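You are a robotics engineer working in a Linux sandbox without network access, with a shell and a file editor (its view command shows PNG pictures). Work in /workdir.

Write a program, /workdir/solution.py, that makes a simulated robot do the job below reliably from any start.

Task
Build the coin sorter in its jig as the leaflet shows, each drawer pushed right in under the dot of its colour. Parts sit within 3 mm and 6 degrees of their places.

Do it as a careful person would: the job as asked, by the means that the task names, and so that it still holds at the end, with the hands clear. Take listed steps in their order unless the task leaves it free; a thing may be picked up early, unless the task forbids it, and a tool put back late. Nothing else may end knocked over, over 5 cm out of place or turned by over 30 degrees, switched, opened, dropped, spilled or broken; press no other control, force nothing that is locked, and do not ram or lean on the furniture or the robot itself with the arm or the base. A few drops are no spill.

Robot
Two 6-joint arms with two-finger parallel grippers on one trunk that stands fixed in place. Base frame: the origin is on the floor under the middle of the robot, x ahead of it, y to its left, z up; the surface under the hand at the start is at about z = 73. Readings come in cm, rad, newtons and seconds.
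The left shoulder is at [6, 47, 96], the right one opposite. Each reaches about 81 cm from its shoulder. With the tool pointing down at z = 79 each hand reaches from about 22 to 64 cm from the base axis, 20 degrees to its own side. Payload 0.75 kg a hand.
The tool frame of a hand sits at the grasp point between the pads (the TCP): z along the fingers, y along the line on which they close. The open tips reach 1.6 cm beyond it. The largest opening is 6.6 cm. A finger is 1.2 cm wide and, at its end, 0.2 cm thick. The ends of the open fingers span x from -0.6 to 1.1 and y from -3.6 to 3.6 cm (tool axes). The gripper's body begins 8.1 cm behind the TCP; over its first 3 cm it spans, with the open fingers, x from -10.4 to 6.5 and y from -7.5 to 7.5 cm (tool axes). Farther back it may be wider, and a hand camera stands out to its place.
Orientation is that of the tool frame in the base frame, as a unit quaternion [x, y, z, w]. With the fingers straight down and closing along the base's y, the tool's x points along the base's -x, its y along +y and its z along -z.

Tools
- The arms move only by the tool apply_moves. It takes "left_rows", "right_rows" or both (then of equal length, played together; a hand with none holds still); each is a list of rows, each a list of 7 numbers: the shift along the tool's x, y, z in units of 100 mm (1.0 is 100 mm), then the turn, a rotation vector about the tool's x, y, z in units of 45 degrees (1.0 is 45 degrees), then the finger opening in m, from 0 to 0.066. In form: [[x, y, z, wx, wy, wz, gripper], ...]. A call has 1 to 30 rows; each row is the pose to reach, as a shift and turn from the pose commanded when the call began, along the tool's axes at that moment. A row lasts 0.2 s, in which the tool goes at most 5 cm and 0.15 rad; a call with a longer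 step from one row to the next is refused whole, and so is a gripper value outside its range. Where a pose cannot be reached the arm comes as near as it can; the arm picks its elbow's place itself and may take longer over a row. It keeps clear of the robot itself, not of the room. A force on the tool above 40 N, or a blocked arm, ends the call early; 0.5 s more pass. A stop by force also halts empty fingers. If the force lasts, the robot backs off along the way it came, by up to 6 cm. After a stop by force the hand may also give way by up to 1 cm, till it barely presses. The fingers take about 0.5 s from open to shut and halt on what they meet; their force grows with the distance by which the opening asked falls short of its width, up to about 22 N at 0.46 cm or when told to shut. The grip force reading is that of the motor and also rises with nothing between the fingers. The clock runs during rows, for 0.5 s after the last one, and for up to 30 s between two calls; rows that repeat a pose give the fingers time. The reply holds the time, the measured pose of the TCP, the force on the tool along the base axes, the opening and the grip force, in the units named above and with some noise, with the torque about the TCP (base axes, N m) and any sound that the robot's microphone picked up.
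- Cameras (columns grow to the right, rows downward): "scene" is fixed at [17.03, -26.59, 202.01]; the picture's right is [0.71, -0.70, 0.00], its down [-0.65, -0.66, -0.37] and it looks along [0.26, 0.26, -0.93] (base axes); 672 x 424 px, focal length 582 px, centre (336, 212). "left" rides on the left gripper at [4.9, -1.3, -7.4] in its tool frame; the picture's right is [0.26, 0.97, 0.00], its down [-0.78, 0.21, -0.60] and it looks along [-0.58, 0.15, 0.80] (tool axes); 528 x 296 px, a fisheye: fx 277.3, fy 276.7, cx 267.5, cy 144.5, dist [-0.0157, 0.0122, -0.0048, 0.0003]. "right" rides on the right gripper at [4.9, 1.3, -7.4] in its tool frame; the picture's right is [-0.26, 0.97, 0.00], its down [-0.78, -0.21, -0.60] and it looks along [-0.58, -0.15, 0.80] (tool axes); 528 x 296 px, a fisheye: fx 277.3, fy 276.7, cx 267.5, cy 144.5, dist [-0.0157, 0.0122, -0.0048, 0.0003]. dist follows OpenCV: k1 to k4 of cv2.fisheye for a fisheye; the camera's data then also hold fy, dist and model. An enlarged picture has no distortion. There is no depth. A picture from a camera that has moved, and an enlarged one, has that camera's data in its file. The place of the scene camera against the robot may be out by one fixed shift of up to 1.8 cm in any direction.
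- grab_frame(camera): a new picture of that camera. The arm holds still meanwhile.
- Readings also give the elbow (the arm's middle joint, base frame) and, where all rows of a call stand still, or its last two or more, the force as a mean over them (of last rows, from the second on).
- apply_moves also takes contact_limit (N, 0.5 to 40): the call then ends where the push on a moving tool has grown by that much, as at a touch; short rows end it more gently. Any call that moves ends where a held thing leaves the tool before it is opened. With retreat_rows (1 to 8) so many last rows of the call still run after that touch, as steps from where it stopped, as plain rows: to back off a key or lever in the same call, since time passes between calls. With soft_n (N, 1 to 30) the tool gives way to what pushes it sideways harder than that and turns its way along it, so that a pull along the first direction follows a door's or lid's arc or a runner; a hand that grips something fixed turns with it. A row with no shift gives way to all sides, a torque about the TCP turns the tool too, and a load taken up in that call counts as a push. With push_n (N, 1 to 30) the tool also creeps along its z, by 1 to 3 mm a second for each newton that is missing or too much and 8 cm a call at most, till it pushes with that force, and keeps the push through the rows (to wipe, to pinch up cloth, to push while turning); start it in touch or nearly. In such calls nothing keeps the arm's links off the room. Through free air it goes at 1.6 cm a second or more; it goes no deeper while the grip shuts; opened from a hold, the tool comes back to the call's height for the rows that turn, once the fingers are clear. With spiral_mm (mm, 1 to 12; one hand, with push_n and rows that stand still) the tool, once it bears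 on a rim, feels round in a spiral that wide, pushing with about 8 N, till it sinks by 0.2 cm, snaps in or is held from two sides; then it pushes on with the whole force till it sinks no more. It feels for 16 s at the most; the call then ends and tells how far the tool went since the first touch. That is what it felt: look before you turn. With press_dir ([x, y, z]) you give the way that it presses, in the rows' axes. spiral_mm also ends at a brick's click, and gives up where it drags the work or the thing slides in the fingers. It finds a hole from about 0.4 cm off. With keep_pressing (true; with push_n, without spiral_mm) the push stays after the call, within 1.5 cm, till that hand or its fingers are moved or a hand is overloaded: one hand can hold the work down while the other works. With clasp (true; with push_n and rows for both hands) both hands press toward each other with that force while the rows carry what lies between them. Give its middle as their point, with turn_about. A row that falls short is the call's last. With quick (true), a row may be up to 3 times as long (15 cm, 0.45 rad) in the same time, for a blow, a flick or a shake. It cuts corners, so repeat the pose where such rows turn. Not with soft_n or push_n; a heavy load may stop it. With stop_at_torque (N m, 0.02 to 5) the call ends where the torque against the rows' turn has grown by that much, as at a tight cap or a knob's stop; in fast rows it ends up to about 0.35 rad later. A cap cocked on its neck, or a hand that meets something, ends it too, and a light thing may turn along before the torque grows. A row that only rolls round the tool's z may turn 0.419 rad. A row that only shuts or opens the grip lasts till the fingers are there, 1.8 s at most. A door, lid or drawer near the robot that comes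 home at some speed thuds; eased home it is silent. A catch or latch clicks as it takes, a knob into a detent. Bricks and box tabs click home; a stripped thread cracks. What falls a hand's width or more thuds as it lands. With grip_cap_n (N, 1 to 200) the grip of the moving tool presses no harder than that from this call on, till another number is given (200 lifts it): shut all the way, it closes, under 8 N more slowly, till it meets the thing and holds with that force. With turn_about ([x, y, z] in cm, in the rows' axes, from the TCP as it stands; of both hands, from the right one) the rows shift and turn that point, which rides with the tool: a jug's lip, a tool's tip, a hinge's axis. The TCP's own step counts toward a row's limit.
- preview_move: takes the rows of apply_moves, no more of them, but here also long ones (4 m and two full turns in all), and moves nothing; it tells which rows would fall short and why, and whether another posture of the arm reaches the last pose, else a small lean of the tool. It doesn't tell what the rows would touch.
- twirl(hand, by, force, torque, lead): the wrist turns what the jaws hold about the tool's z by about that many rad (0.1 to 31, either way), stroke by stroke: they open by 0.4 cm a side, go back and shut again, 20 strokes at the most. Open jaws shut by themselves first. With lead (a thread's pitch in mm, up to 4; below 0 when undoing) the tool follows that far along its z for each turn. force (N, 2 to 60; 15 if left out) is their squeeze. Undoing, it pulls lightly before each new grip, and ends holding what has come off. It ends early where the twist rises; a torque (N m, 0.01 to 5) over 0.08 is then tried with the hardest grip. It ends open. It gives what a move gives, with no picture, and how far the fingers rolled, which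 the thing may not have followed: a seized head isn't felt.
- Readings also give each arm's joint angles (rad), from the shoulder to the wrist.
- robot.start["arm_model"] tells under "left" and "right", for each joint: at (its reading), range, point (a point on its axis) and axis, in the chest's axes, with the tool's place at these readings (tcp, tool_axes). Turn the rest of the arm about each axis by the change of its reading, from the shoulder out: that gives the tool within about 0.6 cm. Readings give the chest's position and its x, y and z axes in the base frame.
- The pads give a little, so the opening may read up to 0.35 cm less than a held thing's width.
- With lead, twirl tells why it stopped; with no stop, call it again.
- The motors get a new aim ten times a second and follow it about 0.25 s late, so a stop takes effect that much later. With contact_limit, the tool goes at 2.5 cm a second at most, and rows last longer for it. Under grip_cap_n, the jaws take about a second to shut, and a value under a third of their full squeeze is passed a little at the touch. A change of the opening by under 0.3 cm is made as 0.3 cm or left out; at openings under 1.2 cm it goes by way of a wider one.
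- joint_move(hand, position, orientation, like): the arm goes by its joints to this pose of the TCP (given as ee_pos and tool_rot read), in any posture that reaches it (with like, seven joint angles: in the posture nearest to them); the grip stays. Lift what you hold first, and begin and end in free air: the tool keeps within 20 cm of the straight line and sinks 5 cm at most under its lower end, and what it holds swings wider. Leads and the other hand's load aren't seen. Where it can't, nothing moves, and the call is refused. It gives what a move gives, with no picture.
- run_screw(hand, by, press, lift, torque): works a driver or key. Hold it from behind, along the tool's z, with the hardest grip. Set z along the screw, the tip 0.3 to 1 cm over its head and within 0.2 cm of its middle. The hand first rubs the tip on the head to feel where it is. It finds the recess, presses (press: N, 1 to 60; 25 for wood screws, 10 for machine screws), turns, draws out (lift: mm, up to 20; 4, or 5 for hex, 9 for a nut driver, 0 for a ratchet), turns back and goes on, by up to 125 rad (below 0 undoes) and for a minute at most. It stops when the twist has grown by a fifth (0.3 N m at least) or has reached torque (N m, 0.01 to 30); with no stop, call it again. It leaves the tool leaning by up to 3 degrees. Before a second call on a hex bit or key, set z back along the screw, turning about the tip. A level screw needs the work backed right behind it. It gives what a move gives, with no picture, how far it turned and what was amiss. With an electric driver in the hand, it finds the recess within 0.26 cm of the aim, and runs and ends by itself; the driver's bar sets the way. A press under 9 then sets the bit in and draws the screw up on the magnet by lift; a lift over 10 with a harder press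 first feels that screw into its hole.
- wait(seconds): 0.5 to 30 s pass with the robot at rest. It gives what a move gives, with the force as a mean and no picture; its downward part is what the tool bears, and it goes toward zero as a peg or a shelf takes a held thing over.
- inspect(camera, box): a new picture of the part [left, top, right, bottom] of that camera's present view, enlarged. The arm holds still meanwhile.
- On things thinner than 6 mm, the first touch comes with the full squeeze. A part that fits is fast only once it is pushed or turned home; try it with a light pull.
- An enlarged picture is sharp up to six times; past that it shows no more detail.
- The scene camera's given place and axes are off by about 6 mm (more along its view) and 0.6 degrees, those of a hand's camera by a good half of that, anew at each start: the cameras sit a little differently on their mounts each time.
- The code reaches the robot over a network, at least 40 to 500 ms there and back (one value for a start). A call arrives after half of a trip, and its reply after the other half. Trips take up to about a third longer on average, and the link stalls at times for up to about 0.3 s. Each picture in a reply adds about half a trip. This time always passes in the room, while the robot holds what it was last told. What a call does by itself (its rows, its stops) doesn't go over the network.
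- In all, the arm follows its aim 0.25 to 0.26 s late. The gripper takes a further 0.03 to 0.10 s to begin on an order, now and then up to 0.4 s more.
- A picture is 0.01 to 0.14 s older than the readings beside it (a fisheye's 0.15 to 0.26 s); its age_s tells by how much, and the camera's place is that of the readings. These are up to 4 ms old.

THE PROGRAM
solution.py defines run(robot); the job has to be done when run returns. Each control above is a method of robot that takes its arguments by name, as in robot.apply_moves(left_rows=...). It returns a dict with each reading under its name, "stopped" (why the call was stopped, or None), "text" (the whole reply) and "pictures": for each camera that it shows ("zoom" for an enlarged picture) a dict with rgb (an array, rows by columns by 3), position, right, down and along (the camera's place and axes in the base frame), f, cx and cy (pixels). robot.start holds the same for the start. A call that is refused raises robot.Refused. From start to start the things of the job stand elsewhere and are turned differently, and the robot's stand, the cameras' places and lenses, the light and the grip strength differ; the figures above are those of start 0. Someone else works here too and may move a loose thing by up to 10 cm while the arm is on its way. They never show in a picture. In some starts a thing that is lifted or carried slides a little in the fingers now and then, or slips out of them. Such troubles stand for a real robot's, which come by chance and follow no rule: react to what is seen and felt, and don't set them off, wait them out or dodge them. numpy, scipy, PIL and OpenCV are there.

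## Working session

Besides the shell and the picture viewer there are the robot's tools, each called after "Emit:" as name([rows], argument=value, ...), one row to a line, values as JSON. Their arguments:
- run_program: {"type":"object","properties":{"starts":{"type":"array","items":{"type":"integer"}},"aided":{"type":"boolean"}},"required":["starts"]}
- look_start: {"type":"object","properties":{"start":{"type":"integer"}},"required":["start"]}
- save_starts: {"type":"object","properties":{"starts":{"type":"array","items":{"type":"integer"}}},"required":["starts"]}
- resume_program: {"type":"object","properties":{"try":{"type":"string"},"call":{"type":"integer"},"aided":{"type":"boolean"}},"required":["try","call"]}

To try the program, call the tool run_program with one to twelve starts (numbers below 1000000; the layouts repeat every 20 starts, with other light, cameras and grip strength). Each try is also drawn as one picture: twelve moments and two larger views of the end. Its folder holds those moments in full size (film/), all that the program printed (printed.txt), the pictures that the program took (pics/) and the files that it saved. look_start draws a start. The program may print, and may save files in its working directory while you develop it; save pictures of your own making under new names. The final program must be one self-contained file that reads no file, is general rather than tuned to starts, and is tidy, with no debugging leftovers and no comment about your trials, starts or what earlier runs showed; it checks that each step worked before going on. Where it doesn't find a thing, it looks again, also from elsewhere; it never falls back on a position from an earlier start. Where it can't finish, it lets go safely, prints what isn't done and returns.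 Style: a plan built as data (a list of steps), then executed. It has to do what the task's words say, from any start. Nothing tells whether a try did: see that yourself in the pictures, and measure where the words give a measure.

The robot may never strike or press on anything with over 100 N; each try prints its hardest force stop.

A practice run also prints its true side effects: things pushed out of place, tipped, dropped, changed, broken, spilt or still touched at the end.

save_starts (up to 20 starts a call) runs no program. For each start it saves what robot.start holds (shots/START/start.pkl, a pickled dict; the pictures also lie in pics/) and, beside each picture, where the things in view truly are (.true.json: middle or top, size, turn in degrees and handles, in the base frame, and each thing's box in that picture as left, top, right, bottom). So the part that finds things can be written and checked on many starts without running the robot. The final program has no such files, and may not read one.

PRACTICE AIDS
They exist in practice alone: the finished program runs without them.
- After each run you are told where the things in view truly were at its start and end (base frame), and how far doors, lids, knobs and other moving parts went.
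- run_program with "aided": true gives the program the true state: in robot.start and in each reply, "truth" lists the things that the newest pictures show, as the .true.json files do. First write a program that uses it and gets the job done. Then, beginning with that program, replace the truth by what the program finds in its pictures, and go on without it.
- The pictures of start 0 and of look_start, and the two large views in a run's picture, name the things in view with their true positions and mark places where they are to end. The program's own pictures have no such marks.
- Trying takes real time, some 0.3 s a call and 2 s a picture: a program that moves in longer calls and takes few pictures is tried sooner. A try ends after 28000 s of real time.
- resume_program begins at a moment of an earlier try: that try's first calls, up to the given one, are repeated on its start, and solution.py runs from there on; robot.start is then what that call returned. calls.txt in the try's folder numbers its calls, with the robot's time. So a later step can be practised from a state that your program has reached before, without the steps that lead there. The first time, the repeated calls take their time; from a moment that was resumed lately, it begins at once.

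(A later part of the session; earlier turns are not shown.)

```bash
cd /workdir/dev; cat p2_vision.py
```

```text
# ---------------------------------------------------------------- pictures

def spots_on(corners, step):
    """Evenly spread points inside a flat face."""
    along = unit(corners[1] - corners[0])
    axes = np.array([along, np.cross(normal_of(corners), along)])
    outline = np.float32((corners - corners[0]) @ axes.T)
    low, size = outline.min(0), np.ptp(outline, axis=0)
    counts = np.maximum(1, (size / step).round().astype(int))
    lattice = low + (np.indices(counts).reshape(2, -1).T + 0.5) / counts * size
    inside = [cv2.pointPolygonTest(outline, tuple(map(float, point)), False) > 0 for point in lattice]
    return corners[0] + lattice[inside] @ axes


class Shape:
    """A rigid thing as flat faces, with points along its edges and the faces that meet there."""

    def __init__(self, *solids):
        self.faces, self.material, points, tangents, sides = [], [], [], [], []
        for solid in solids:
            first = len(self.faces)
            owner = {}
            for corners, material in solid:
                for a, b in zip(corners, np.roll(corners, -1, 0)):
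                    owner[tuple(a.round(4)), tuple(b.round(4))] = len(self.faces)
                self.faces.append(corners)
                self.material.append(material)
            for face, corners in enumerate(self.faces[first:], first):
                for a, b in zip(corners, np.roll(corners, -1, 0)):
                    count = math.ceil(norm(b - a) / 0.16)
                    points.append(a + np.outer((np.arange(count) + 0.5) / count, b - a))
                    tangents += [unit(b - a)] * count
                    sides += [(face, owner.get((tuple(b.round(4)), tuple(a.round(4))), -1))] * count
        self.points, self.tangents, self.sides = np.vstack(points), np.array(tangents), np.array(sides)
        self.normals = np.array([normal_of(corners) for corners in self.faces])
        self.anchors = np.array([corners[0] for corners in self.faces])
        self.corners = np.vstack(self.faces)
        self.starts = np.cumsum([0] + [len(corners) for corners in self.faces])
        spots = [spots_on(corners, 0.45) for corners in self.faces]
        self.spots, self.spot_face = np.vstack(spots), np.repeat(range(len(spots)), [len(s) for s in spots])
        cloud = np.vstack([self.points, self.spots])
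        self.cloud = cloud[np.unique((cloud / 0.3).round(), axis=0, return_index=True)[1]]

    def turned_to(self, eye):
        return ((eye - self.anchors) * self.normals).sum(1) > 1e-3


class Body:
    """A shape at a pose in the mat's frame."""

    def __init__(self, name, shape, T):
        self.name, self.shape, self.T = name, shape, T


def in_front(corners, near=0.4):
    kept = []
    for a, b in zip(corners, np.roll(corners, -1, 0)):
        if a[2] >= near:
            kept.append(a)
        if (a[2] >= near) != (b[2] >= near):
            kept.append(a + (b - a) * (near - a[2]) / (b[2] - a[2]))
    return np.array(kept)


def sample(image, uv):
    uv = (uv - 0.5).astype(np.float32)
    return cv2.remap(image, uv[..., 0], uv[..., 1], cv2.INTER_LINEAR, borderMode=cv2.BORDER_REPLICATE)


class View:
    """An undistorted picture and its camera's pose in the mat's frame."""

    def __init__(self, picture, T, gains):
        self.rgb = np.asarray(picture["rgb"], np.float32)
        self.f, self.centre = picture["f"], np.array([picture["cx"], picture["cy"]])
        self.size = np.array(self.rgb.shape[1::-1])
        self.T, self.hands = T, []
        self.set_gains(gains)

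    def set_gains(self, gains):
        self.gains = gains
        self.even = cv2.GaussianBlur(self.rgb * np.float32(gains), (0, 0), 0.7)
        r, g, b = cv2.split(cv2.GaussianBlur(self.even, (0, 0), 0.8))
        total = r + g + b + 3
        self.traits = ((r - b) / total, (2 * g - r - b) / total, np.log(total / sum(MAT_RGB)))
        self.likes = {}

    def like(self, material):
        """For each pixel, how much it looks like the material, from 0 to 1."""
        if material not in self.likes:
            far = sum((np.maximum(np.maximum(low - trait, trait - high), 0) / soft) ** 2
                      for trait, (low, high), soft in zip(self.traits, LOOKS[material], (0.025, 0.025, 0.15)))
            self.likes[material] = np.exp(-0.5 * far)
        return self.likes[material]

    def agreement(self, material):
        """For each pixel, how much it looks like what the map of materials has there."""
        result = np.zeros(material.shape, np.float32)
        for kind in np.flatnonzero(np.bincount(material.ravel())):
            result[material == kind] = self.like(kind)[material == kind]
        return result

    def balance(self, bodies=None):
        """Sets the colour gains so that the mat has its usual colour; with no bodies, the greenest part is the mat."""
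        warmth, greenness, _ = self.traits
        if bodies is None:
            greenness = cv2.medianBlur(greenness * (warmth < 0.12), 5)
            mat = greenness >= np.percentile(greenness, 96)
        else:
            mat = (self.render(bodies)[1] == MAT) & (greenness > 0.07) & (abs(warmth + 0.06) < 0.07)
        if mat.sum() > 1500:
            colour = np.median(self.rgb[mat], 0)
            lit = np.percentile(self.rgb[mat].sum(1), 70) / colour.sum()
            self.set_gains(np.array(MAT_RGB) / (colour * lit))

    def project(self, points):
        local = carry(inv(self.T), points)
        depth = np.maximum(local[..., 2], 1e-3)
        return local[..., :2] / depth[..., None] * self.f + self.centre, depth

    def inside(self, uv, margin):
        return ((uv > margin) & (uv < self.size - margin)).all(-1)

    def cover(self, image, points, places, nearness=None):
        """For each place (x, y, yaw), the mean of the image over the points put there; hidden ones count 0."""
        ground = (places[:, :1] + 1j * places[:, 1:2]) + np.exp(1j * places[:, 2:]) * (points[:, 0] + 1j * points[:, 1])
        uv, depth = self.project(np.dstack(np.broadcast_arrays(ground.real, ground.imag, points[:, 2])))
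        seen = self.inside(uv, 1)
        if nearness is not None:
            seen &= sample(nearness, uv) * (depth - 0.6) < 1
        return (sample(image, uv) * seen).mean(1)

    def render(self, bodies, under=None):
        """Nearness (1 / depth), material and body number of what each pixel should show.

        The bodies are drawn with the hands, or into the maps of an earlier rendering."""
        number = np.full(self.size[::-1], -1, np.int8)
        if under is None:
            under, bodies = (np.zeros(number.shape, np.float32), np.zeros(number.shape, np.uint8)), bodies + self.hands
        nearness, material = under[0].copy(), under[1].copy()
        xs, ys = (np.float32((np.arange(n) + 0.5 - c) / self.f) for n, c in zip(self.size, self.centre))
        for index, body in enumerate(bodies):
            shape, M = body.shape, inv(self.T) @ body.T
            corners, normals = carry(M, shape.corners), shape.normals @ M[:3, :3].T
            for face in np.flatnonzero(shape.turned_to(inv(M)[:3, 3])):
                ring = corners[shape.starts[face]:shape.starts[face + 1]]
                a, b, c = np.float32(normals[face] / (normals[face] @ ring[0]))
                if ring[:, 2].min() < 0.4:
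                    ring = in_front(ring)
                    if len(ring) < 3:
                        continue
                uv = ring[:, :2] / ring[:, 2:] * self.f + self.centre - 0.5
                x0, y0 = np.maximum(uv.min(0), 0).astype(int)
                x1, y1 = np.minimum(uv.max(0) + 2, self.size).astype(int)
                if x1 <= x0 or y1 <= y0:
                    continue
                mask = np.zeros((y1 - y0, x1 - x0), np.uint8)
                cv2.fillPoly(mask, [((uv - (x0, y0)) * 8).round().astype(np.int32)], 1, shift=3)
                here = np.minimum(a * xs[x0:x1] + b * ys[y0:y1, None] + c, 1 / ring[:, 2].min())
                mask = (mask > 0) & (here > nearness[y0:y1, x0:x1])
                nearness[y0:y1, x0:x1][mask] = here[mask]
                material[y0:y1, x0:x1][mask] = shape.material[face]
                number[y0:y1, x0:x1][mask] = index
        return nearness, material, number

    def across(self, points, tangents):
        """Pixels of the points, and the unit vectors across their edges."""
        uv, depth = self.project(points)
        along = unit(self.project(points + 0.01 * tangents)[0] - uv)
        return uv, along[:, ::-1] * (1, -1), depth

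    def edges(self, bodies, index, maps):
        """The visible points of a body's edges that part two unlike materials."""
        nearness, material, number = maps
        shape, T = bodies[index].shape, bodies[index].T
        front = np.append(shape.turned_to(carry(inv(T), self.T[:3, 3])), False)
        own, twin = shape.sides.T
        picked = np.flatnonzero(front[own] & (~front[twin] | (own < twin)))
        points, tangents = carry(T, shape.points[picked]), shape.tangents[picked] @ T[:3, :3].T
        uv, normal, depth = self.across(points, tangents)
        ok = self.inside(uv, 6) & (depth > 1)
        picked, points, uv, normal, depth = picked[ok], points[ok], uv[ok], normal[ok], depth[ok]
        (iu, iv), (ou, ov), (cu, cv) = ((uv + k * normal).astype(int).T for k in (2.5, -2.5, -1))
        inner, outer = material[iv, iu], material[ov, ou]
        ok = (number[iv, iu] == index) & (FAMILY[inner] != FAMILY[outer])
        ok &= nearness[cv, cu] * (depth - 0.1 - 6 * depth / self.f) < 1
        cell = (uv // 5).astype(int) @ (1, 1000) + 10 ** 6 * own[picked]
        keep = np.flatnonzero(ok)[np.unique(cell[ok], return_index=True)[1]]
        return Marks(self, points[keep], uv[keep], normal[keep], inner[keep], outer[keep], picked[keep])

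    def grid(self, maps):
        """The points of the mat's grid lines that are in plain sight."""
        clear = cv2.erode(np.uint8((maps[1] == MAT) & (self.like(MAT) > 0.3)), np.ones((9, 9), np.uint8))
        uv, normal, depth = self.across(GRID[:, :3], GRID[:, 3:])
        ok = np.flatnonzero(self.inside(uv, 8) & (depth > 1) & (depth < self.f / 9))
        ok = ok[clear[uv[ok, 1].astype(int), uv[ok, 0].astype(int)] > 0]
        ok = ok[np.unique((uv[ok] // 9).astype(int) @ (1, 1000), return_index=True)[1]]
        return Marks(self, GRID[ok, :3], uv[ok], normal[ok], None, None, ok)


class Marks:
    """Points of the model in one view, and how well the picture fits each at offsets across it."""

    def __init__(self, view, points, uv, normal, inner, outer, index):
        self.view, self.points, self.uv, self.normal = view, points, uv, normal
        self.inner, self.outer, self.index = inner, outer, index

    def profile(self, image, reach, which=slice(None)):
        uv, normal = self.uv[which], self.normal[which]
        line = uv[:, None] + np.arange(-reach, reach + 1)[:, None] * normal[:, None]
        along = normal[:, None, ::-1] * (1, -1)
        return np.mean([sample(image, line + k * along) for k in (-2, 0, 2)], 0)

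    def search(self, reach):
        """Sets fit (per point and offset) and offset (the same, refined below a pixel)."""
        steps = np.arange(-reach, reach + 1)
        self.fit = np.zeros((len(self.uv), len(steps)))
        self.offset = self.fit + steps
        if not len(self.uv):
            return self
        colour = self.profile(self.view.even, reach + 4)
        at = lambda a, k: a[:, 4 + k:a.shape[1] - 4 + k]
        if self.inner is None:
            light = np.log(colour.sum(2) + 10)
            low, peak, high = (at(light, k) - (at(light, k - 3) + at(light, k + 3)) / 2 for k in (-1, 0, 1))
            ridge = at(light, 0) - np.maximum(at(light, -4), at(light, 4))
            self.fit = 0.7 * np.clip(ridge / 0.04, 0, 1) ** 2
        else:
            for materials, sign in ((self.inner, 1), (self.outer, -1)):
                for material in np.unique(materials):
                    which = materials == material
                    like = self.profile(self.view.like(material), reach + 4, which)
                    step = at(like, 3) + at(like, 4) - at(like, -3) - at(like, -4)
                    self.fit[which] += sign * step / 4
            self.fit = np.clip(self.fit * 1.2, 0, 1) ** 2
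            contrast = unit(at(colour, 3) - at(colour, -3))
            low, peak, high = (((at(colour, k + 1) - at(colour, k - 1)) * contrast).sum(2) for k in (-1, 0, 1))
            self.fit *= np.clip(peak / 6, 0, 1)
        self.fit *= (peak >= low) & (peak > high)
        self.offset += np.clip(0.5 * (low - high) / np.minimum(low - 2 * peak + high, -1e-6), -0.5, 0.5)
        return self

    def shifts(self, T):
        """How far each point moves across its edge when T carries it, and the rates per nudge of T."""
        view = self.view
        points = carry(T, self.points)
        uv, depth = view.project(points)
        slope = np.c_[self.normal * view.f, -((uv - view.centre) * self.normal).sum(1)] / depth[:, None]
        slope = slope @ view.T[:3, :3].T
        return ((uv - self.uv) * self.normal).sum(1), slope, points

    def support(self, T=np.eye(4), within=1.5):
        """The number of points that the picture confirms."""
        near = abs(self.offset - self.shifts(T)[0][:, None]) < within
        return int(((self.fit * near).max(1, initial=0) > 0.15).sum())


def settle(marks, T, prior, stiffness, reach):
    """The pose, near prior, at which the marks (taken at pose T) best meet their edges."""
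    back, spread, information = inv(T), reach / 2, stiffness
    while True:
        information, pull = stiffness.copy(), stiffness @ gap(prior, T)
        for m in marks:
            shift, slope, points = m.shifts(T @ back)
            miss = m.offset - shift[:, None]
            weight = m.fit * np.exp(-0.5 * (miss / spread) ** 2)
            total = weight.sum(1)
            miss = (weight * miss).sum(1) / (total + 1e-9)
            weight = np.minimum(total, 1) / max(1.0, spread / 3) ** 2
            rates = np.c_[slope, np.cross(points - T[:3, 3], slope)]
            information += rates.T @ (rates * weight[:, None])
            pull += rates.T @ (weight * miss)
        T = nudged(T, np.linalg.solve(information, pull))
        if spread <= max(0.8, reach / 12):
            return T, information
        spread *= 0.8


def stiffness_of(shift, turn, axes=np.eye(3)):
    """The weight of a guess that is good to so many cm and degrees along the given axes."""
    both = np.kron(np.eye(2), axes)
    return both @ np.diag(1 / np.r_[np.ones(3) * shift, np.ones(3) * turn * DEG] ** 2) @ both.T


class Fit:
    """A fitted pose: how many edge points confirm it, what share that is, and how sure it is."""

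    def __init__(self, marks, moved, information):
        self.count = sum(m.support(moved) for m in marks)
        self.share = self.count / max(1, sum(len(m.uv) for m in marks))
        self.information = information
        self.doubt = np.sqrt(np.diag(inv(information)))

    def __repr__(self):
        return f"{self.count} points, {self.share:.0%}"


def fit_camera(view, bodies, landmarks, shift, turn, reaches):
    """Moves the view's camera till the landmarks and the grid lie where the picture shows them.

    bodies() gives all that is in sight, with what rides on the camera placed anew."""
    prior = view.T
    for reach in reaches:
        scene = bodies()
        maps = view.render(scene)
        marks = [view.edges(scene, k, maps).search(reach) for k, body in enumerate(scene) if body in landmarks]
        lines = [view.grid(maps).search(reach)] if reach <= 8 else []
        stiffness = stiffness_of(shift, turn)
        T, information = settle(marks + lines, view.T, view.T @ inv(prior) @ view.T, stiffness, reach)
        fit = Fit(marks, T @ inv(view.T), information)
        fit.grid = Fit(lines, T @ inv(view.T), information)
        view.T = view.T @ inv(T) @ view.T
    return fit


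def fit_body(views, backdrops, parts, stiffness, reaches):
    """Moves the parts as one, about the first, till the views show them where they are."""
    prior = parts[0].T
    for reach in reaches:
        marks = []
        for view, backdrop in zip(views, backdrops):
            maps = view.render(parts, backdrop)
            marks += [view.edges(parts, k, maps).search(reach) for k in range(len(parts))]
        T, information = settle(marks, parts[0].T, prior, stiffness, reach)
        moved = T @ inv(parts[0].T)
        for part in parts:
            part.T = moved @ part.T
    return Fit(marks, moved, information)


def lattice(*axes):
    return np.stack(np.meshgrid(*axes, indexing="ij"), -1).reshape(-1, len(axes))


def best_places(score, centre, span, step, count=1):
    """The few best places (x, y, yaw) within span of the centre, each as (score, pose)."""
    step = np.array(step)
    places = centre + lattice(*(np.arange(-a, a + b / 2, b) for a, b in zip(span, step)))
    scores = np.concatenate([score(some) for some in np.array_split(places, len(places) // 2000 + 1)])
    around, found = lattice(*[np.arange(-2, 3)] * 3) * step, []
    for _ in range(count):
        place = places[scores.argmax()]
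        apart = np.c_[places[:, :2] - place[:2], np.angle(np.exp(1j * (places[:, 2] - place[2])))]
        scores[(abs(apart) < 2.5 * step).all(1)] = -np.inf
        for scale in (0.5, 0.25, 0.1):
            near = place + scale * around
            place = near[score(near).argmax()]
        found.append((score(place[None])[0], pose((*place[:2], 0), Z * place[2])))
    return sorted(found, key=lambda pair: -pair[0])
```

```bash
cd /workdir/dev; cat p3_arm.py p4_world.py
```

```text
# ---------------------------------------------------------------- arms

WIDEST = 6.6


class Trouble(Exception):
    """A step did not go as planned."""


def pose_in(reply, side):
    T = np.eye(4)
    T[:3, :3] = Rotation.from_quat(reply[side + "_tool_rot"]).as_matrix()
    T[:3, 3] = reply[side + "_ee_pos"]
    return T


def camera_pose(picture):
    T = np.eye(4)
    T[:3, :3] = Rotation.from_matrix(np.array([picture[k] for k in ("right", "down", "along")]).T).as_matrix()
    T[:3, 3] = picture["position"]
    return T


class Chain:
    """The six joints of an arm, in the base frame."""
    USED = [0, 1, 3, 4, 5, 6]
    HAND, STRETCH = 20.0, 60.1  # wrist to grasp point; shoulder to wrist with a straight arm

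    def __init__(self, start, side):
        model = start["arm_model"][side]
        chest = camera_pose(dict(zip(("right", "down", "along"), start["chest axes"]), position=start["chest position"]))
        self.zero, self.limits = (np.array(model[k])[self.USED] for k in ("at", "range"))
        self.points = carry(chest, np.array(model["point"])[self.USED])
        self.axes = unit(np.array(model["axis"])[self.USED]) @ chest[:3, :3].T
        self.tool = chest @ camera_pose(dict(zip(("right", "down", "along"), model["tool_axes"]), position=model["tcp"]))
        self.shoulder = self.points[1]

    def forward(self, joints):
        """The tool's pose, and its rates per joint."""
        turns = Rotation.from_rotvec(self.axes * (joints - self.zero)[:, None]).as_matrix()
        R, shift, axes, points = np.eye(3), np.zeros(3), [], []
        for turn, point, axis in zip(turns, self.points, self.axes):
            axes.append(R @ axis)
            points.append(R @ point + shift)
            R = R @ turn
            shift = points[-1] - R @ point
        T = np.eye(4)
        T[:3, :3], T[:3, 3] = R @ self.tool[:3, :3], R @ self.tool[:3, 3] + shift
        return T, np.hstack([np.cross(axes, T[:3, 3] - np.array(points)), axes]).T

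    def stretch(self, T):
        return norm(T[:3, 3] - self.HAND * T[:3, 2] - self.shoulder)

    def posture(self, goal):
        """The joints for a pose with the elbow up and the hand bent down; None where there are none."""
        wrist = goal[:3, 3] - self.HAND * goal[:3, 2] - self.shoulder
        ahead = np.cross(self.axes[1], Z)
        waist = self.zero[0] + self.axes[0, 2] * math.atan2(np.cross(ahead, wrist)[2], ahead @ wrist)
        joints = np.array([waist, 0.5, 1.3, 0, 1.2, 0])
        T, rates = self.forward(joints)
        joints[5] = turn_of(goal @ inv(T)) @ rates[3:, 5]
        joints = self.solve(goal, joints)
        if joints is None:
            return None
        if joints[4] < 0:
            joints[3:] = joints[3] + math.pi, -joints[4], joints[5] + math.pi
        return (joints + math.pi) % (2 * math.pi) - math.pi

    def solve(self, goal, joints):
        """The joints for a pose, from joints near them; None where there are none."""
        if self.stretch(goal) > self.STRETCH - 0.15:
            return None
        for _ in range(40):
            T, rates = self.forward(joints)
            step = np.linalg.solve(rates.T @ rates + 1e-5 * np.eye(6), rates.T @ gap(goal, T))
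            joints = joints + step * min(1, 0.3 / (abs(step).max() + 1e-9))
            if abs(step).max() < 1e-3:
                return joints
        return None

    def margin(self, joints):
        return min((joints - self.limits[:, 0]).min(), (self.limits[:, 1] - joints).min())


class Arm:
    """One arm. Its poses are those of the true tool in the mat's frame."""
    # How far the command has to lead each joint before it turns backward or forward (rad); the sag adds per cm of reach.
    LEAD = np.array([[-.0025, .007, -.005, -.002, -.002, -.002], [.0025, .007, .005, .002, .002, .002]])
    SAG = np.array([[0, -.00066, 0, 0, 0, 0], [0, 0, 0, 0, 0, 0]])
    STIFFNESS = np.array([280, 185, 215, 70, 130, 60]) * 100.0  # N cm per rad

    def __init__(self, robot, side):
        self.robot, self.side = robot, side
        self.chain = Chain(robot.start, side)
        self.base = np.eye(4)           # the base in the mat's frame
        self.offsets = np.zeros(6)      # what the joints truly are beyond their readings
        self.residue = np.zeros(6)      # the nudge that these two left unexplained at the last look
        self.doubt = np.diag(np.array([2, 2, 1.2, .01, .01, .04] + [.01, .01, .015, .035, .035, .035]) ** 2)
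        self.mount = np.eye(4)          # the correction of the camera's place on the hand
        self.calibrated = False
        self.gains, self.looks = np.ones(3), 0
        self.held, self.hold, self.held_width = None, None, 0.0
        self.opening = min(robot.start[side + "_width"], WIDEST)
        self.note(robot.start)
        self.lead, self.load = self.band.mean(0), np.zeros(6)
        self.lens = inv(self.read) @ camera_pose(robot.start["pictures"][side])

    def note(self, reply):
        self.read = pose_in(reply, self.side)
        self.width, self.force = reply[self.side + "_width"], np.array(reply[self.side + "_wrist_force"])
        joints = np.array(reply[self.side + "_joint angles"])[Chain.USED]
        finer = self.chain.solve(self.read, joints)
        self.joints = joints if finer is None or abs(finer - joints).max() > 0.02 else finer
        self.band = self.LEAD + self.SAG * norm((self.read[:3, 3] - self.chain.shoulder)[:2])

    def tool_at(self, joints):
        return nudged(self.base @ self.chain.forward(joints + self.offsets)[0], self.residue)

    @property
    def tool(self):
        return self.tool_at(self.joints)

    @property
    def shoulder(self):
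        return carry(self.base, self.chain.shoulder)

    def learn(self, tool):
        """Takes in that the tool was seen at this pose."""
        self.residue, self.looks = np.zeros(6), self.looks + 1
        rates = np.kron(np.eye(2), self.base[:3, :3]) @ self.chain.forward(self.joints + self.offsets)[1]
        swing = np.cross(np.eye(3), self.tool[:3, 3] - self.base[:3, 3]).T
        rates = np.hstack([np.block([[np.eye(3), swing], [np.zeros((3, 3)), np.eye(3)]]), rates])
        noise = inv(stiffness_of(0.12, 0.35))
        gain = self.doubt @ rates.T @ inv(rates @ self.doubt @ rates.T + noise)
        step = gain @ gap(tool, self.tool)
        self.doubt = self.doubt - gain @ rates @ self.doubt + 1e-7 * np.eye(12)
        self.base, self.offsets = nudged(self.base, step[:6]), self.offsets + step[6:]
        self.residue = gap(tool, self.tool)

    def joints_for(self, tool, near=None):
        """The readings at which the tool has this pose; None where it is out of reach."""
        T = inv(self.base) @ nudged(tool, -self.residue)
        joints = self.chain.posture(T) if near is None else self.chain.solve(T, near + self.offsets)
        return joints - self.offsets if joints is not None and self.chain.margin(joints - self.offsets) > 0 else None

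    def spare(self, tool):
        """How much reach is left at this pose (cm); below 0 where the arm can't take it."""
        spare = Chain.STRETCH - self.chain.stretch(inv(self.base) @ tool)
        joints = self.joints_for(tool)
        return min(spare, -0.1 if joints is None else 40 * self.chain.margin(joints))

    def route(self, stops):
        """Joint angles along a way by the joints through the stops; None where one is out of reach."""
        way = [self.joints]
        for stop in stops:
            start, end = way[-1], self.joints_for(stop)
            if end is None:
                return None
            step = gap(self.tool_at(end), self.tool_at(start))
            count = math.ceil(max(norm(step[:3]) / 2.5, norm(step[3:]) / 0.1, abs(end - start).max() / 0.15, 1))
            way += [start + (end - start) * k / count for k in range(1, count + 1)] + [end]
        return way[1:-1]

    def move(self, goal, pace=3.0, push=None, rows=1):
        """Goes straight to the goal: through free air, or leaning on what it meets with the force push."""
        start, way = self.tool, [self.joints]
        step = gap(goal, start)
        count = math.ceil(max(norm(step[:3]) / pace, norm(step[3:]) / 0.05, rows))
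        for k in range(1, count + 1):
            way.append(self.joints_for(nudged(start, step * k / count), way[-1]))
            if way[-1] is None:
                raise Trouble(f"the {self.side} arm can't reach that far")
        self.follow(way[1:], push)

    def follow(self, way, push=None):
        """Moves through the joint angles, with the lead that friction and the push call for."""
        load = np.zeros(6)
        if push is not None:
            load = self.chain.forward(way[-1])[1][:3].T @ self.base[:3, :3].T @ push / self.STIFFNESS
        start, lead, aims = self.joints, np.clip(self.lead, *self.band), []
        before = start + self.load
        for k, joints in enumerate(way, 1):
            aim = joints + self.load + (load - self.load) * k / len(way)
            turning = np.clip((aim - before) / 0.001, -1, 1)
            lead = lead + abs(turning) * (np.where(turning > 0, self.band[1], self.band[0]) - lead)
            aims.append(aim + lead)
            before = aim
        self.play(aims, 1)
        self.lead, self.load = self.lead + self.load - load, load
        if not load.any():
            followed = (self.joints - start) * np.sign(turning) > 0.004
            self.lead = np.clip(np.where(followed, np.where(turning > 0, self.band[1], self.band[0]), self.lead), *self.band)
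        if push is None and self.support() > 10:
            raise Trouble(f"the {self.side} hand came down on something")

    def support(self):
        """The upward force on the hand, as the shoulder feels it."""
        rates = self.chain.forward(self.joints)[1][:3, 1]
        return rates @ self.force / rates[2]

    def play(self, aims, rest, **options):
        """Sends joint aims as rows, in as few calls as they fit in."""
        last = self.chain.forward(self.joints + self.lead + self.load)[0]
        poses = [last]
        for aim in aims:
            step = gap(self.chain.forward(aim)[0], poses[-1])
            count = math.ceil(max(norm(step[:3]) / 4.5, norm(step[3:]) / 0.14, 1e-6))
            poses += [nudged(poses[-1], step * k / count) for k in range(1, count + 1)]
        poses = poses[1:] + poses[-1:] * rest
        while poses:
            steps = [inv(last) @ T for T in poses[:30]]
            rows = [[*map(float, T[:3, 3] / 10), *map(float, turn_of(T) / (45 * DEG)), round(self.opening / 100, 4)]
                    for T in steps]
            reply = self.robot.apply_moves(**{self.side + "_rows": rows}, **options)
            last, poses = poses[len(rows) - 1], [] if reply["stopped"] else poses[30:]
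        self.note(reply)
        self.lead = aims[-1] - self.joints - self.load
        if reply["stopped"]:
            self.lead, self.load = self.band.mean(0), np.zeros(6)
        if self.held and self.width < self.held_width / 2:
            part, self.held = self.held, None
            part.T = None
            raise Trouble(f"the {part.name} slipped out of the fingers")
        if reply["stopped"]:
            raise Trouble(f"the {self.side} arm was stopped: {reply['stopped']}")

    def grip(self, opening, force=200):
        self.opening = opening
        self.play([self.joints + self.lead + self.load], 5, grip_cap_n=force)

    def settle(self, goal, point=(0, 0, 0), within=0.1, tries=5):
        """Moves till the given point of the tool is at its goal; height counts less."""
        for _ in range(tries):
            miss = carry(goal, point) - carry(self.tool, point)
            if norm(miss * (1, 1, 0.3)) < within and norm(gap(goal, self.tool)[3:]) < 0.5 * DEG:
                return
            self.move(goal, pace=1.5)


# ---------------------------------------------------------------- what the robot knows

FINGERS = {side: Shape(*finger_solids(side)) for side in (1, -1)}
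PALM = Shape(plate(rect(-10.4, 6.5, -7.5, 7.5), 2, -11.1, -8.1, BLACK), plate(rect(-4, 4, -4, 4), 2, -24, -11.1, BLACK))
WALL, RACK, CHUTE = Shape(*wall_solids()), Shape(*rack_solids()), Shape(*chute_solids())
DOWN = pose(turn=(0, math.pi, 0))
HALF_TURN = pose(turn=Z * math.pi)
TIPS = Z * 1.5


def hand(position, pitch=0.0, yaw=0.0):
    """A tool pose that leans from straight down toward +x by pitch, and is then turned by yaw (degrees)."""
    return pose(position, Z * yaw * DEG) @ pose(turn=-Y * pitch * DEG) @ DOWN


def raised(T, by):
    return pose(Z * by) @ T


def backed(tool, by, part=None):
    """The tool drawn back along its fingers; given a part's pose, along the faces that they close on."""
    way = tool[:3, 2]
    if part is not None:
        normal = part[:3, abs(tool[:3, 1] @ part[:3, :3]).argmax()]
        way = unit(way - normal * (normal @ way))
    return pose(-by * way) @ tool


def find_mat(view, centre, span, step):
    """Where the view shows the mat with the plinth on it: how well they fit there, and their pose."""
    green = flat(lattice(np.linspace(-15, 15, 11), np.linspace(-31, 31, 21)), 2, 0)
    green = green[(abs(carry(inv(JIG_ON_MAT), green)[:, :2]) > (6, 11)).any(1)]
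    blue = carry(JIG_ON_MAT, flat(lattice(np.linspace(-5.2, 4, 6), np.linspace(-10.2, 10.2, 11)), 2, DECK))
    return best_places(lambda places: view.cover(view.like(MAT), green, places)
                       + view.cover(view.like(BLUE), blue, places), centre, span, step)[0]


class Grasp:
    """A tool pose on a part, the opening and the distance to come from, the part's width and the squeeze it bears."""

    def __init__(self, tool, opening, away, size, force=200):
        self.tool, self.opening, self.away, self.size, self.force = tool, opening, away, size, force
        self.twist = np.eye(4)

    def at(self, T, back=0.0):
        return backed(T @ self.tool, back, T)

    def hover(self, T):
        return raised(self.at(T, self.away + 1), 1)


def pinch(place, pitch, yaw, skew):
    """A grasp on one wall of a drawer, which turns by skew as the fingers shut."""
    grasp = Grasp(hand((*place, 3.3), pitch, yaw + skew), 2.0 + abs(skew) / 20, 5, 0.3, 11)
    grasp.twist = pose((*place, 0), Z * skew * DEG) @ inv(pose((*place, 0)))
    return grasp


# For each kind of part: the grasps to build with, and spare ones that only serve to move it to a better place.
WALL_GRASPS = [Grasp(turn @ hand((-2.4, 0, 5.6), 57), 2.4, 5, 0.5) for turn in (np.eye(4), HALF_TURN)], []
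CHUTE_GRASPS = [Grasp(hand((0, 5, 5.8), 60, -90) @ pose(TIPS, X * skew * DEG) @ pose(-TIPS), WIDEST, 9, 4.0, 25)
                for skew in (0, 5, -5, 7, -7, 9, -9, 12, -12, -13.5)], []
DRAWER_GRASPS = ([Grasp(hand((-2.6, 0, 2.3), pitch), WIDEST, 5, 5.1, 11) for pitch in (45, 50, 55, 40, 35, 25)],
                 [pinch(place, pitch, yaw, skew) for skew in (0, 12, -12, 24, -24, 36, -36)
                  for place, yaws, pitches in (((0, -2.4), (0, 180), (35, 20, 48, 0)),
                                               ((0, 2.4), (0, 180), (35, 20, 48, 0)),
                                               ((3.85, 0), (90, -90), (20, 0)))
                  for yaw in yaws for pitch in pitches])


class Part(Body):
    """A loose piece of the kit. Its pose is None while its place is not known; its seat is set once it is built in."""

    def __init__(self, name, shape, colours, rests, grasps):
        super().__init__(name, shape, None)
        self.colours, self.rests, (self.grasps, self.spare_grasps) = colours, rests, grasps
        self.seat, self.racked = None, False


class World:
    """The things on the mat as last seen, and the looks that keep them up to date."""

    def __init__(self, robot):
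        self.robot = robot
        self.arms = [Arm(robot, side) for side in ("left", "right")]
        self.mat = Body("mat", Shape(*mat_solids()), np.eye(4))
        self.plinth = Body("plinth", Shape(*plinth_solids()), JIG_ON_MAT)
        self.fixtures = [self.mat, self.plinth, Body("jig", Shape(*jig_solids()), JIG_ON_MAT)]
        self.chute = Part("chute", CHUTE, (CARD, RAMP), [np.eye(4)], CHUTE_GRASPS)
        self.walls = [Part("wall", WALL, (CARD, FLUTE), [np.eye(4)], WALL_GRASPS) for _ in SLOTS]
        self.drawers = {colour: Part(name + " drawer", Shape(*drawer_solids(colour)), (colour,), [np.eye(4)],
                                     DRAWER_GRASPS)
                        for colour, name in ((RED, "red"), (YELLOW, "yellow"), (WHITE, "white"))}
        self.parts = [self.chute, *self.drawers.values(), *self.walls]

    def holder(self, part):
        return next((arm for arm in self.arms if arm.held is part), None)

    def fingers(self, arm, tool):
        return [Body("finger", shape, tool @ pose(Y * side * arm.width / 2)) for side, shape in FINGERS.items()]

    def bodies(self):
        """All whose place is known, with what the hands carry brought up to date."""
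        for arm in self.arms:
            if arm.held:
                arm.held.T = arm.tool @ arm.hold
        return self.fixtures + [part for part in self.parts if part.T is not None]

    def ride(self, view, looker):
        """The bodies in a view, with the looker's fingers and load placed by the view's camera."""
        bodies, view.hands = self.bodies(), []
        for arm in self.arms:
            tool = view.T @ inv(view.on_hand) if arm is looker else arm.tool
            view.hands += self.fingers(arm, tool)
            if arm.held:
                arm.held.T = tool @ arm.hold
        return bodies

    def picture(self, arm, target, radius):
        """An undistorted view of the ball round the target."""
        way = carry(inv(arm.tool @ arm.lens), target)
        lens = self.robot.start["pictures"][arm.side]
        height, width = lens["rgb"].shape[:2]
        u, v = (lens["cx"], lens["cy"]) + lens["f"] * math.atan2(math.hypot(*way[:2]), way[2]) * unit(way[:2])
        half = min(lens["f"] * math.atan2(radius, norm(way)), width / 2 - 2)
        u, v = np.clip(u, half, width - 1 - half), np.clip(v, 8, height - 9)
        box = [u - half, v - min(v, height - 1 - v, half), u + half, v + min(v, height - 1 - v, half)]
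        picture = self.robot.inspect(camera=arm.side, box=[int(k) for k in box])["pictures"]["zoom"]
        on_hand = arm.mount @ inv(arm.read) @ camera_pose(picture)
        view = View(picture, arm.tool @ on_hand, arm.gains)
        view.on_hand = on_hand
        view.balance(self.ride(view, arm))
        return view

    def register(self, arm, view, doubt, unsure=()):
        """Fits the view's camera to the things at rest, and learns from it where the hand truly is."""
        landmarks = [body for body in self.bodies() if body not in unsure and not self.holder(body)]
        reaches = [reach for reach in (30, 14, 7, 4) if reach < max(40 * doubt, 10)]
        view.fit = fit_camera(view, lambda: self.ride(view, arm), landmarks, doubt, 3 * doubt, reaches)
        return view

    def look(self, arm, target, radius, unsure=()):
        view = self.picture(arm, target, radius)
        prior = view.T
        for doubt in (0.4, 1.0):
            view.T = prior
            if self.register(arm, view, doubt, unsure).fit.share > 0.55 and view.fit.count > 80:
                arm.learn(view.T @ inv(view.on_hand))
                break
            print("POOR LOOK", view.fit, view.fit.grid)  #D
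        else:
            view.T = prior
        view.balance(self.ride(view, arm))
        arm.gains = view.gains
        return view

    def locate(self, picture):
        """Places the robot against the mat by a picture of the scene camera."""
        level = pose(-Z * (TABLE + BOARD))
        view = View(picture, level @ camera_pose(picture), np.ones(3))
        view.balance()
        fit, T = find_mat(view, (55, 0, 0), (30, 45, 80 * DEG), (3, 3, 10 * DEG))
        for arm in self.arms:
            arm.base = inv(T) @ level
        return fit

    def overview(self, arm):
        """A wide view of the mat that doesn't count on the hand being just where it is thought to be; None if it fails."""
        view = self.picture(arm, (-2, arm.tool[1, 3], 0), 34)
        if not arm.looks:
            view.balance()
            T = find_mat(view, (0, 0, 0), (9, 9, 12 * DEG), (1.5, 1.5, 4 * DEG))[1]
            view.T, arm.base = inv(T) @ view.T, inv(T) @ arm.base
            view.balance(self.ride(view, arm))
        self.register(arm, view, 1.5, [part for part in self.parts if part.seat is None])
        print("overview", arm.side, view.fit, view.fit.grid, view.gains, view.f)  #D
        if view.fit.share < 0.5 or view.fit.grid.share < 0.7:
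            return None
        arm.learn(view.T @ inv(view.on_hand))
        view.balance(self.ride(view, arm))
        arm.gains = view.gains
        return view

    def backdrops(self, part, views):
        """What each view should show without the part."""
        return [view.render([body for body in self.bodies() if body is not part]) for view in views]

    def measure(self, part, views, shift, turn, reaches=(14, 7, 4), backdrops=None):
        """Fits a part to the views, from where it is thought to be."""
        fit = fit_body(views, backdrops or self.backdrops(part, views), [part], stiffness_of(shift, turn), reaches)
        if self.holder(part):
            self.holder(part).hold = inv(self.holder(part).tool) @ part.T
        return fit

    def weigh(self, part, views, backdrops, reaches):
        """Fits a resting part; tells how much of the views it then explains, 0 if they don't show it there."""
        fit = self.measure(part, views, (0.5, 0.5, 0.03), (0.3, 0.3, 6), reaches, backdrops)
        gained = []
        for view, backdrop in zip(views, backdrops):
            _, material, number = view.render([part], backdrop)
            gained.append((view.agreement(material) - view.agreement(backdrop[1]))[number == 0])
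        gained = np.concatenate(gained)
        print("   ", part.name, fit, int(gained.sum()), round(gained.sum() / max(1, len(gained)), 2), P(part.T))  #D
        return gained.sum() * fit.share if fit.share > 0.4 and gained.sum() > 0.2 * len(gained) else 0

    def guesses(self, part, views, backdrops):
        """The likeliest poses of a part, by its colours where nothing known explains them."""
        gains = [1.5 * np.max([view.like(colour) for colour in part.colours], 0) - view.agreement(backdrop[1]) - 0.5
                 for view, backdrop in zip(views, backdrops)]
        gains = [(gain + cv2.dilate(gain, np.ones((5, 5), np.uint8))) / 2 for gain in gains]
        cloud = np.random.default_rng(0).permutation(part.shape.cloud)[:150]

        def total(points, places):
            return sum(view.cover(gain, points, places, backdrop[0])
                       for view, gain, backdrop in zip(views, gains, backdrops))

        def score(points, places):
            scores = total(points[:8], places)
            worth = scores > 0.2
            if worth.any():
                scores[worth] = total(points, places[worth])
            return scores

        found = [(fit, T @ rest) for rest in part.rests for fit, T in best_places(
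            lambda places: score(carry(rest, cloud), places), (-3, 0, 0), (19, 36, math.pi), (0.8, 0.8, 15 * DEG), 5)]
        found.sort(key=lambda guess: -guess[0])
        return [T for fit, T in found[:4] if fit > max(0.2, 0.7 * found[0][0])]

    def find(self, part, views):
        """Searches the views for a part. Its pose stays None if they don't show it."""
        backdrops = self.backdrops(part, views)
        best, most = None, 0
        guesses = self.guesses(part, views, backdrops)
        for part.T in guesses + [T @ HALF_TURN for T in guesses[:1]]:
            weight = self.weigh(part, views, backdrops, (7, 4))
            if weight > most:
                best, most = part.T, weight
        part.T = best

    def calibrate(self, arm):
        """Learns from the wide open fingers in its picture how the camera sits on the hand."""
        arm.grip(WIDEST)
        view = self.picture(arm, carry(arm.tool, (0, 0, 0)), 7)
        fingers, view.hands = self.fingers(arm, arm.tool), []
        before = fingers[0].T
        fit = fit_body([view], [view.render(self.bodies())], fingers, stiffness_of(0.4, 0.03), (30, 20, 10, 5))
        if fit.share > 0.5 and norm(gap(fingers[0].T, before)[:3]) < 1.5:
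            true = fingers[0].T @ inv(before) @ arm.tool
            arm.mount, arm.calibrated = inv(true) @ arm.tool @ arm.mount, True
            arm.learn(true)
        print("calibrate", arm.side, fit, arm.mount[:3, 3]); show(self, view, "fingers", fingers)  #D

    def cloud(self, arm, width, laden=True):
        """Points on a hand and its load, in the tool's frame."""
        points = [PALM.cloud[::4]] + [shape.cloud[::2] + Y * side * width / 2 for side, shape in FINGERS.items()]
        return np.vstack(points + ([carry(arm.hold, arm.held.shape.cloud[::2])] if arm.held and laden else []))

    def room(self, arm, tools, width=None, ignore=()):
        """For each tool pose, the distance from the hand and its load to other things (6 at most)."""
        own = self.cloud(arm, arm.width if width is None else width, arm.held not in ignore)
        points = np.array([carry(tool, own) for tool in tools])
        things = [carry(body.T, body.shape.cloud) for body in self.bodies()[1:]
                  if not self.holder(body) and body not in ignore]
        things += [carry(other.tool, self.cloud(other, other.width)) for other in self.arms
                   if other is not arm and other not in ignore]
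        apart = cKDTree(np.vstack(things)).query(points, distance_upper_bound=6)[0]
        behind = 18 + 0.4 * points[..., 2] - points[..., 0]  # the leaflet leans back from the board's far edge
        return np.min([apart, points[..., 2], behind], (0, 2)).clip(max=6)
```

```bash
cd /workdir/dev; sed -n 1,280p p5_steps.py
```

```text
# ---------------------------------------------------------------- handling

class Hands:
    """Getting about, taking, handing over and letting go."""

    def __init__(self, robot):
        self.world = World(robot)

    def other(self, arm):
        return next(other for other in self.world.arms if other is not arm)

    def side(self, arm):
        """1 for the arm on the side of the chute's high end, -1 for the other."""
        return np.sign(arm.shoulder[1] - self.other(arm).shoulder[1])

    def travel(self, arm, goal, opening=None):
        """Goes to the goal by a short way that keeps well clear of things, and sets the opening there."""
        arm.residue, routes = np.zeros(6), [[goal]]
        for lift in (0, 3, 6, 10, 14, 18):
            level = max(arm.tool[2, 3], goal[2, 3]) + lift
            routes.append([raised(T, level - T[2, 3]) for T in (arm.tool, goal) if level > T[2, 3] + 0.5] + [goal])
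        needed = min(0.5, self.world.room(arm, [arm.tool])[0] - 0.2)
        best, least = None, math.inf
        for way in filter(None, map(arm.route, routes)):
            tools = np.array([arm.tool] + [arm.tool_at(joints) for joints in way])
            room = self.world.room(arm, tools[1:])
            cost = norm(np.diff(tools[:, :3, 3], axis=0), axis=1) @ (0.01 + (room.clip(0) + 0.1) ** -3)
            if room.min() >= needed and cost < least:
                best, least = way, cost
        if best is None:
            raise Trouble(f"the {arm.side} arm has no clear way")
        arm.follow(best)
        if norm(gap(goal, arm.tool)[:3]) > 3:
            raise Trouble(f"the {arm.side} arm fell short")
        if opening not in (None, arm.opening):
            arm.grip(opening)

    def park(self, arm):
        home = arm.base @ pose(arm.chain.shoulder + (26, 0, 4)) @ hand((0, 0, 0), 15)
        if norm(gap(home, arm.tool)[:3]) > 6:
            self.travel(arm, home)

    def watch(self, arm, target):
        """Brings the free hand to where it sees the target from its own side; parks it if there is no such place."""
        options = [hand(target + carry(pose(turn=Z * yaw * DEG), (-away, 0, up)), 40, yaw)
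                   for away, up in ((16, 11), (20, 13), (25, 15)) for yaw in -self.side(arm) * np.array([50, 35, 65])]
        for tool in options:
            if arm.spare(tool) > 1 and self.world.room(arm, [tool], WIDEST)[0] > 3:
                self.travel(arm, tool, WIDEST)
                return True
        self.park(arm)
        return False

    def reach(self, arm, T, grasp):
        """How much reach the arm has to spare for this grasp of a part at T."""
        return min(arm.spare(grasp.at(T)), arm.spare(grasp.hover(T)))

    def choose(self, part, T, grasps, seats=(), room=0.3):
        """The arm and grasp for a part at T: the first that leaves enough to spare, if it can be also at a seat."""
        def worth(arm, grasp):
            here = self.reach(arm, T, grasp)
            if here < 0.5:
                return -1
            tools = [grasp.at(T), grasp.at(T, grasp.away / 2), grasp.hover(T)]
            clear = self.world.room(arm, tools, grasp.opening, [arm.held, self.other(arm)]).min()
            there = max([0] + [self.reach(arm, seat, grasp) for seat in seats])
            return -1 if clear < room else min(here, 1.5) + min(clear, 0.6) * 3 + min(there, 2)

        options = [(arm, grasp) for grasp in grasps for arm in self.world.arms]
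        worths = [round(worth(*option), 1) for option in options]
        return options[int(np.argmax(worths))] if max(worths, default=-1) > 0 else None

    def take(self, part, seats):
        """Gets a part into a hand, ready to build with; moves it to a better place first if need be."""
        if any(arm.held for arm in self.world.arms):
            raise Trouble("a hand still holds another part")
        if part.T is None:
            raise Trouble(f"the {part.name} is not to be seen")
        if not self.choose(part, part.T, part.grasps):
            self.put_down(self.pick_up(part, part.spare_grasps))
        return self.pick_up(part, part.grasps, seats)

    def pick_up(self, part, grasps, seats=()):
        """Takes a close look at the part, grips it and lifts it."""
        world, choice = self.world, self.choose(part, part.T, grasps, seats)
        if not choice:
            raise Trouble(f"the {part.name} lies where no hand can take it")
        arm, grasp = choice
        self.park(self.other(arm))
        self.travel(arm, grasp.hover(part.T), grasp.opening)
        view = world.look(arm, grasp.at(part.T)[:3, 3] * (1, 1, 0.3), 16, unsure=[part])
        seen = world.weigh(part, [view], world.backdrops(part, [view]), (14, 7, 4))
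        print("take", part.name, arm.side, grasps.index(grasp), view.fit, view.fit.grid, G(arm.residue)); show(world, view, "take")  #D
        if not seen:
            part.T = None
            raise Trouble(f"the {part.name} is no longer where it was")
        self.close_on(arm, part, grasp)
        arm.move(raised(arm.tool, 3), pace=1)
        return arm

    def close_on(self, arm, part, grasp):
        goal = grasp.at(part.T)
        arm.settle(grasp.at(part.T, grasp.away), within=0.15)
        arm.move(goal, pace=1.2)
        arm.settle(goal, within=0.15)
        arm.grip(0, grasp.force)
        print("grip", arm.width, P(inv(goal) @ arm.tool))  #D
        if abs(arm.width - grasp.size) > 0.3:
            arm.grip(grasp.opening)
            arm.move(grasp.at(part.T, grasp.away), pace=1.5)
            raise Trouble(f"the fingers missed the {part.name}")
        arm.held, arm.hold, arm.held_width = part, inv(arm.tool) @ part.T @ grasp.twist, arm.width

    def see_held(self, arm, point, radius, helped=False):
        """Measures how the part sits in the hand, with the other hand's camera too if that is to help."""
        world, part = self.world, arm.held
        target = carry(arm.tool @ arm.hold, point)
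        views = [world.look(arm, target, radius)]
        if helped:
            views.append(world.look(self.other(arm), target, 14))
        before, backdrops = arm.hold, world.backdrops(part, views)
        fit = world.measure(part, views, 0.2, 2, backdrops=backdrops)
        print("held", [(v.fit, v.fit.grid) for v in views], G(arm.residue), fit, "slid", P(inv(before) @ arm.hold), "at", P(part.T))  #D
        if fit.share < 0.45:
            options = [(fit.count, arm.hold)]
            for pivot in np.arange(-40, 41, 8) * DEG:
                part.T = arm.tool @ pose(turn=Y * pivot) @ before
                wider = world.measure(part, views, 0.6, 6, (40, 20, 10, 5), backdrops)
                print("  wider", round(pivot / DEG), wider, "slid", P(inv(before) @ arm.hold))  #D
                options.append((wider.count / 1.5, arm.hold))
            arm.hold = max(options, key=lambda option: option[0])[1]
        for view in views: show(world, view, "held")  #D
        return arm.tool @ arm.hold

    def let_go(self, arm, opening, back=5):
        arm.move(arm.tool, push=np.zeros(3))
        part, arm.held = arm.held, None
        part.T = arm.tool @ arm.hold
        arm.grip(opening)
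        arm.move(backed(arm.tool, back, part.T), pace=1.5)

    def put_down(self, arm):
        """Stands the held part on the nearest free place of the mat where it is easy to take."""
        world, part = self.world, arm.held
        here = self.see_held(arm, (0, 0, 1), 20)[:2, 3]
        for place in sorted(lattice(np.arange(-12.5, 12, 1.5), np.arange(-27, 28, 1.5)), key=lambda place: norm(place - here)):
            T, opening = pose((*place, 0)), min(arm.width + 2.6, WIDEST)
            tools = [raised(T, up) @ inv(arm.hold) for up in (0, 1.3, 3)]
            if (min(map(arm.spare, tools)) > 0.5 and world.room(arm, tools[1:], opening).min() > 1.2
                    and self.choose(part, T, part.grasps[:3], room=0.6)):
                self.travel(arm, tools[2])
                arm.settle(tools[1], arm.hold[:3, 3], within=0.15)
                arm.move(tools[0], push=-2 * Z, rows=4)
                self.let_go(arm, opening, 9)
                part.T = T
                return
        raise Trouble(f"there is no free place for the {part.name}")

    def back_off(self, arm):
        """Draws the hand away from what it is near, the way that leaves the most room."""
        tool = arm.tool
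        ways = [[pose(way * by) @ tool for by in (2, 4, 6)] for way in (Z, -tool[:3, 2], -X)]
        if self.world.room(arm, [tool])[0] < 3:
            arm.move(max(ways, key=lambda way: self.world.room(arm, way).sum() * (arm.spare(way[-1]) > 0))[-1], pace=1)

    def hand_over(self, giver):
        """Passes a wall to the other hand, in the air before the plinth."""
        world, wall, taker = self.world, giver.held, self.other(giver)
        toward, middle = taker.shoulder - giver.shoulder, (taker.shoulder + giver.shoulder) / 2
        meet = pose((-11, middle[1] / 2, 7), Z * math.atan2(toward[1], toward[0]))
        self.travel(giver, meet @ inv(giver.hold))
        self.see_held(giver, (0, 0, 2), 14)
        grasp = Grasp(wall.grasps[1].tool, 3.5, 4, 0.5)
        self.travel(taker, grasp.at(wall.T, 8), grasp.opening)
        world.look(taker, carry(wall.T, (0, 0, -2)), 25)
        taker.settle(grasp.at(wall.T, grasp.away), within=0.15)
        view = world.look(taker, carry(wall.T, (0, 0, 2)), 10)
        before = wall.T  #D
        fit = world.measure(wall, [view], 0.2, 1)
        print("taker", view.fit, view.fit.grid, G(taker.residue), fit, P(inv(before) @ wall.T)); show(world, view, "taker")  #D
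        self.close_on(taker, wall, grasp)
        self.let_go(giver, 3.5, 8)
        self.park(giver)
        self.face(taker)
        return taker

    def face(self, arm):
        """A wall is the same both ways round: counts it as held from its front."""
        if inv(arm.hold)[0, 2] < 0:
            arm.hold = arm.hold @ HALF_TURN


# ---------------------------------------------------------------- the steps

# The chute's way down: its height over its seat, and the push there.
CHUTE_STAGES = [(3.4, 0), (2.9, 0), (2.2, 0), (1.5, 0), (0.9, 0), (0.3, 1), (0, 2)]
NOTCHES = np.outer(SLOTS, Y)

# A drawer's way into its bay: its rear (ahead, across, height, yaw) and the push (forward, sideways), if any.
DRAWER_DIP = 3 * DEG
DRAWER_STAGES = [
    ((-4.2, 0.3, 0.5, 8), (0.5, 0)),       # one corner between the walls
    ((-4.15, -0.1, 0.5, 8), (0.5, -2.5)),  # that corner against its wall
    ((-3.45, -0.1, 0.45, 6), (1, -2)),     # the other corner in
    ((-2.9, 0, 0.3, 2), (1, 0)),           # straight
    ((-2.6, 0, 0.1, 0), None),             # down on the deck
    ((-1.4, 0, 0.05, 0), (1.5, 0)),        # under the chute
    ((0, 0, 0.05, 0), (1.5, 0)),           # half way in
]


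class Builder(Hands):
    def __init__(self, robot):
        super().__init__(robot)
        self.done = {}  # the steps that are done, each with the part that it built in

    def overviews(self):
        """Wide views of the mat from both hands; the first ones also tell each hand its place against the mat."""
        world, views = self.world, []
        if not any(arm.looks for arm in world.arms):
            world.locate(world.robot.grab_frame(camera="scene")["pictures"]["scene"])
        for arm in world.arms:
            self.park(self.other(arm))
            for out in (8, 22):
                stations = (hand((-6.5, self.side(arm) * (out + more), 25), 25) for more in range(0, 30, 2))
                station = next((tool for tool in stations if arm.spare(tool) > 1.5), None)
                if station is not None:
                    self.travel(arm, station, 2.0)
                    views += filter(None, [world.overview(arm)])
            if not arm.looks:
                raise Trouble(f"the {arm.side} hand's camera does not find the mat")
            if not arm.calibrated:
                world.calibrate(arm)
        if not views:
            raise Trouble("the mat is not to be seen")
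        return views

    def survey(self):
        """Opens again the step of any part that has left its seat, and finds the loose parts. It takes both hands."""
        world = self.world
        if any(arm.held for arm in world.arms):
            return
        views = self.overviews()
        for step, part in list(self.done.items()):
            if part and not (self.sits(part, part.seat, views) or self.seen_in(part, part.seat, world.arms)):
                print(f"{step.name}: the {part.name} has left its place")
                part.seat, part.rests = None, [np.eye(4), pose(Z * DECK)]
                del self.done[step]
        loose = [part for part in world.parts if part.seat is None]
        for part in loose:
            if part.T is not None and not world.weigh(part, views, world.backdrops(part, views), (7, 4)):
                part.T = None
        for part in loose:
            if part.T is None:
                world.find(part, views)
                if part in world.walls and part.T is not None and not part.racked:
                    part.racked = True
                    world.fixtures.append(Body("rack", RACK, part.T))
        print("SURVEY", [(p.name, None if p.T is None else P(p.T)) for p in loose])  #D
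        for view in views: show(world, view, "overview")  #D

    def sits(self, part, seat, views):
        """Counts the part as built in if the views show it in the seat."""
        part.T = seat
        fit = self.world.measure(part, views, 0.2, 2)
        off = gap(part.T, seat)
        print("SITS", part.name, len(views), fit, G(off))  #D
        if fit.share < 0.45 or abs(off[:3]).max() > 0.4 or norm(off[3:]) > 4 * DEG:
            return False
        part.T = part.seat = seat
        return True

    def seen_in(self, part, seat, lookers, point=(0, 0, 2), radius=14):
        """Looks whether the part is in the seat: from where the hands are, or else from the side."""
        target = carry(seat, point)
        for movers in ([], lookers):
            for arm in movers:
                self.watch(arm, target)
```

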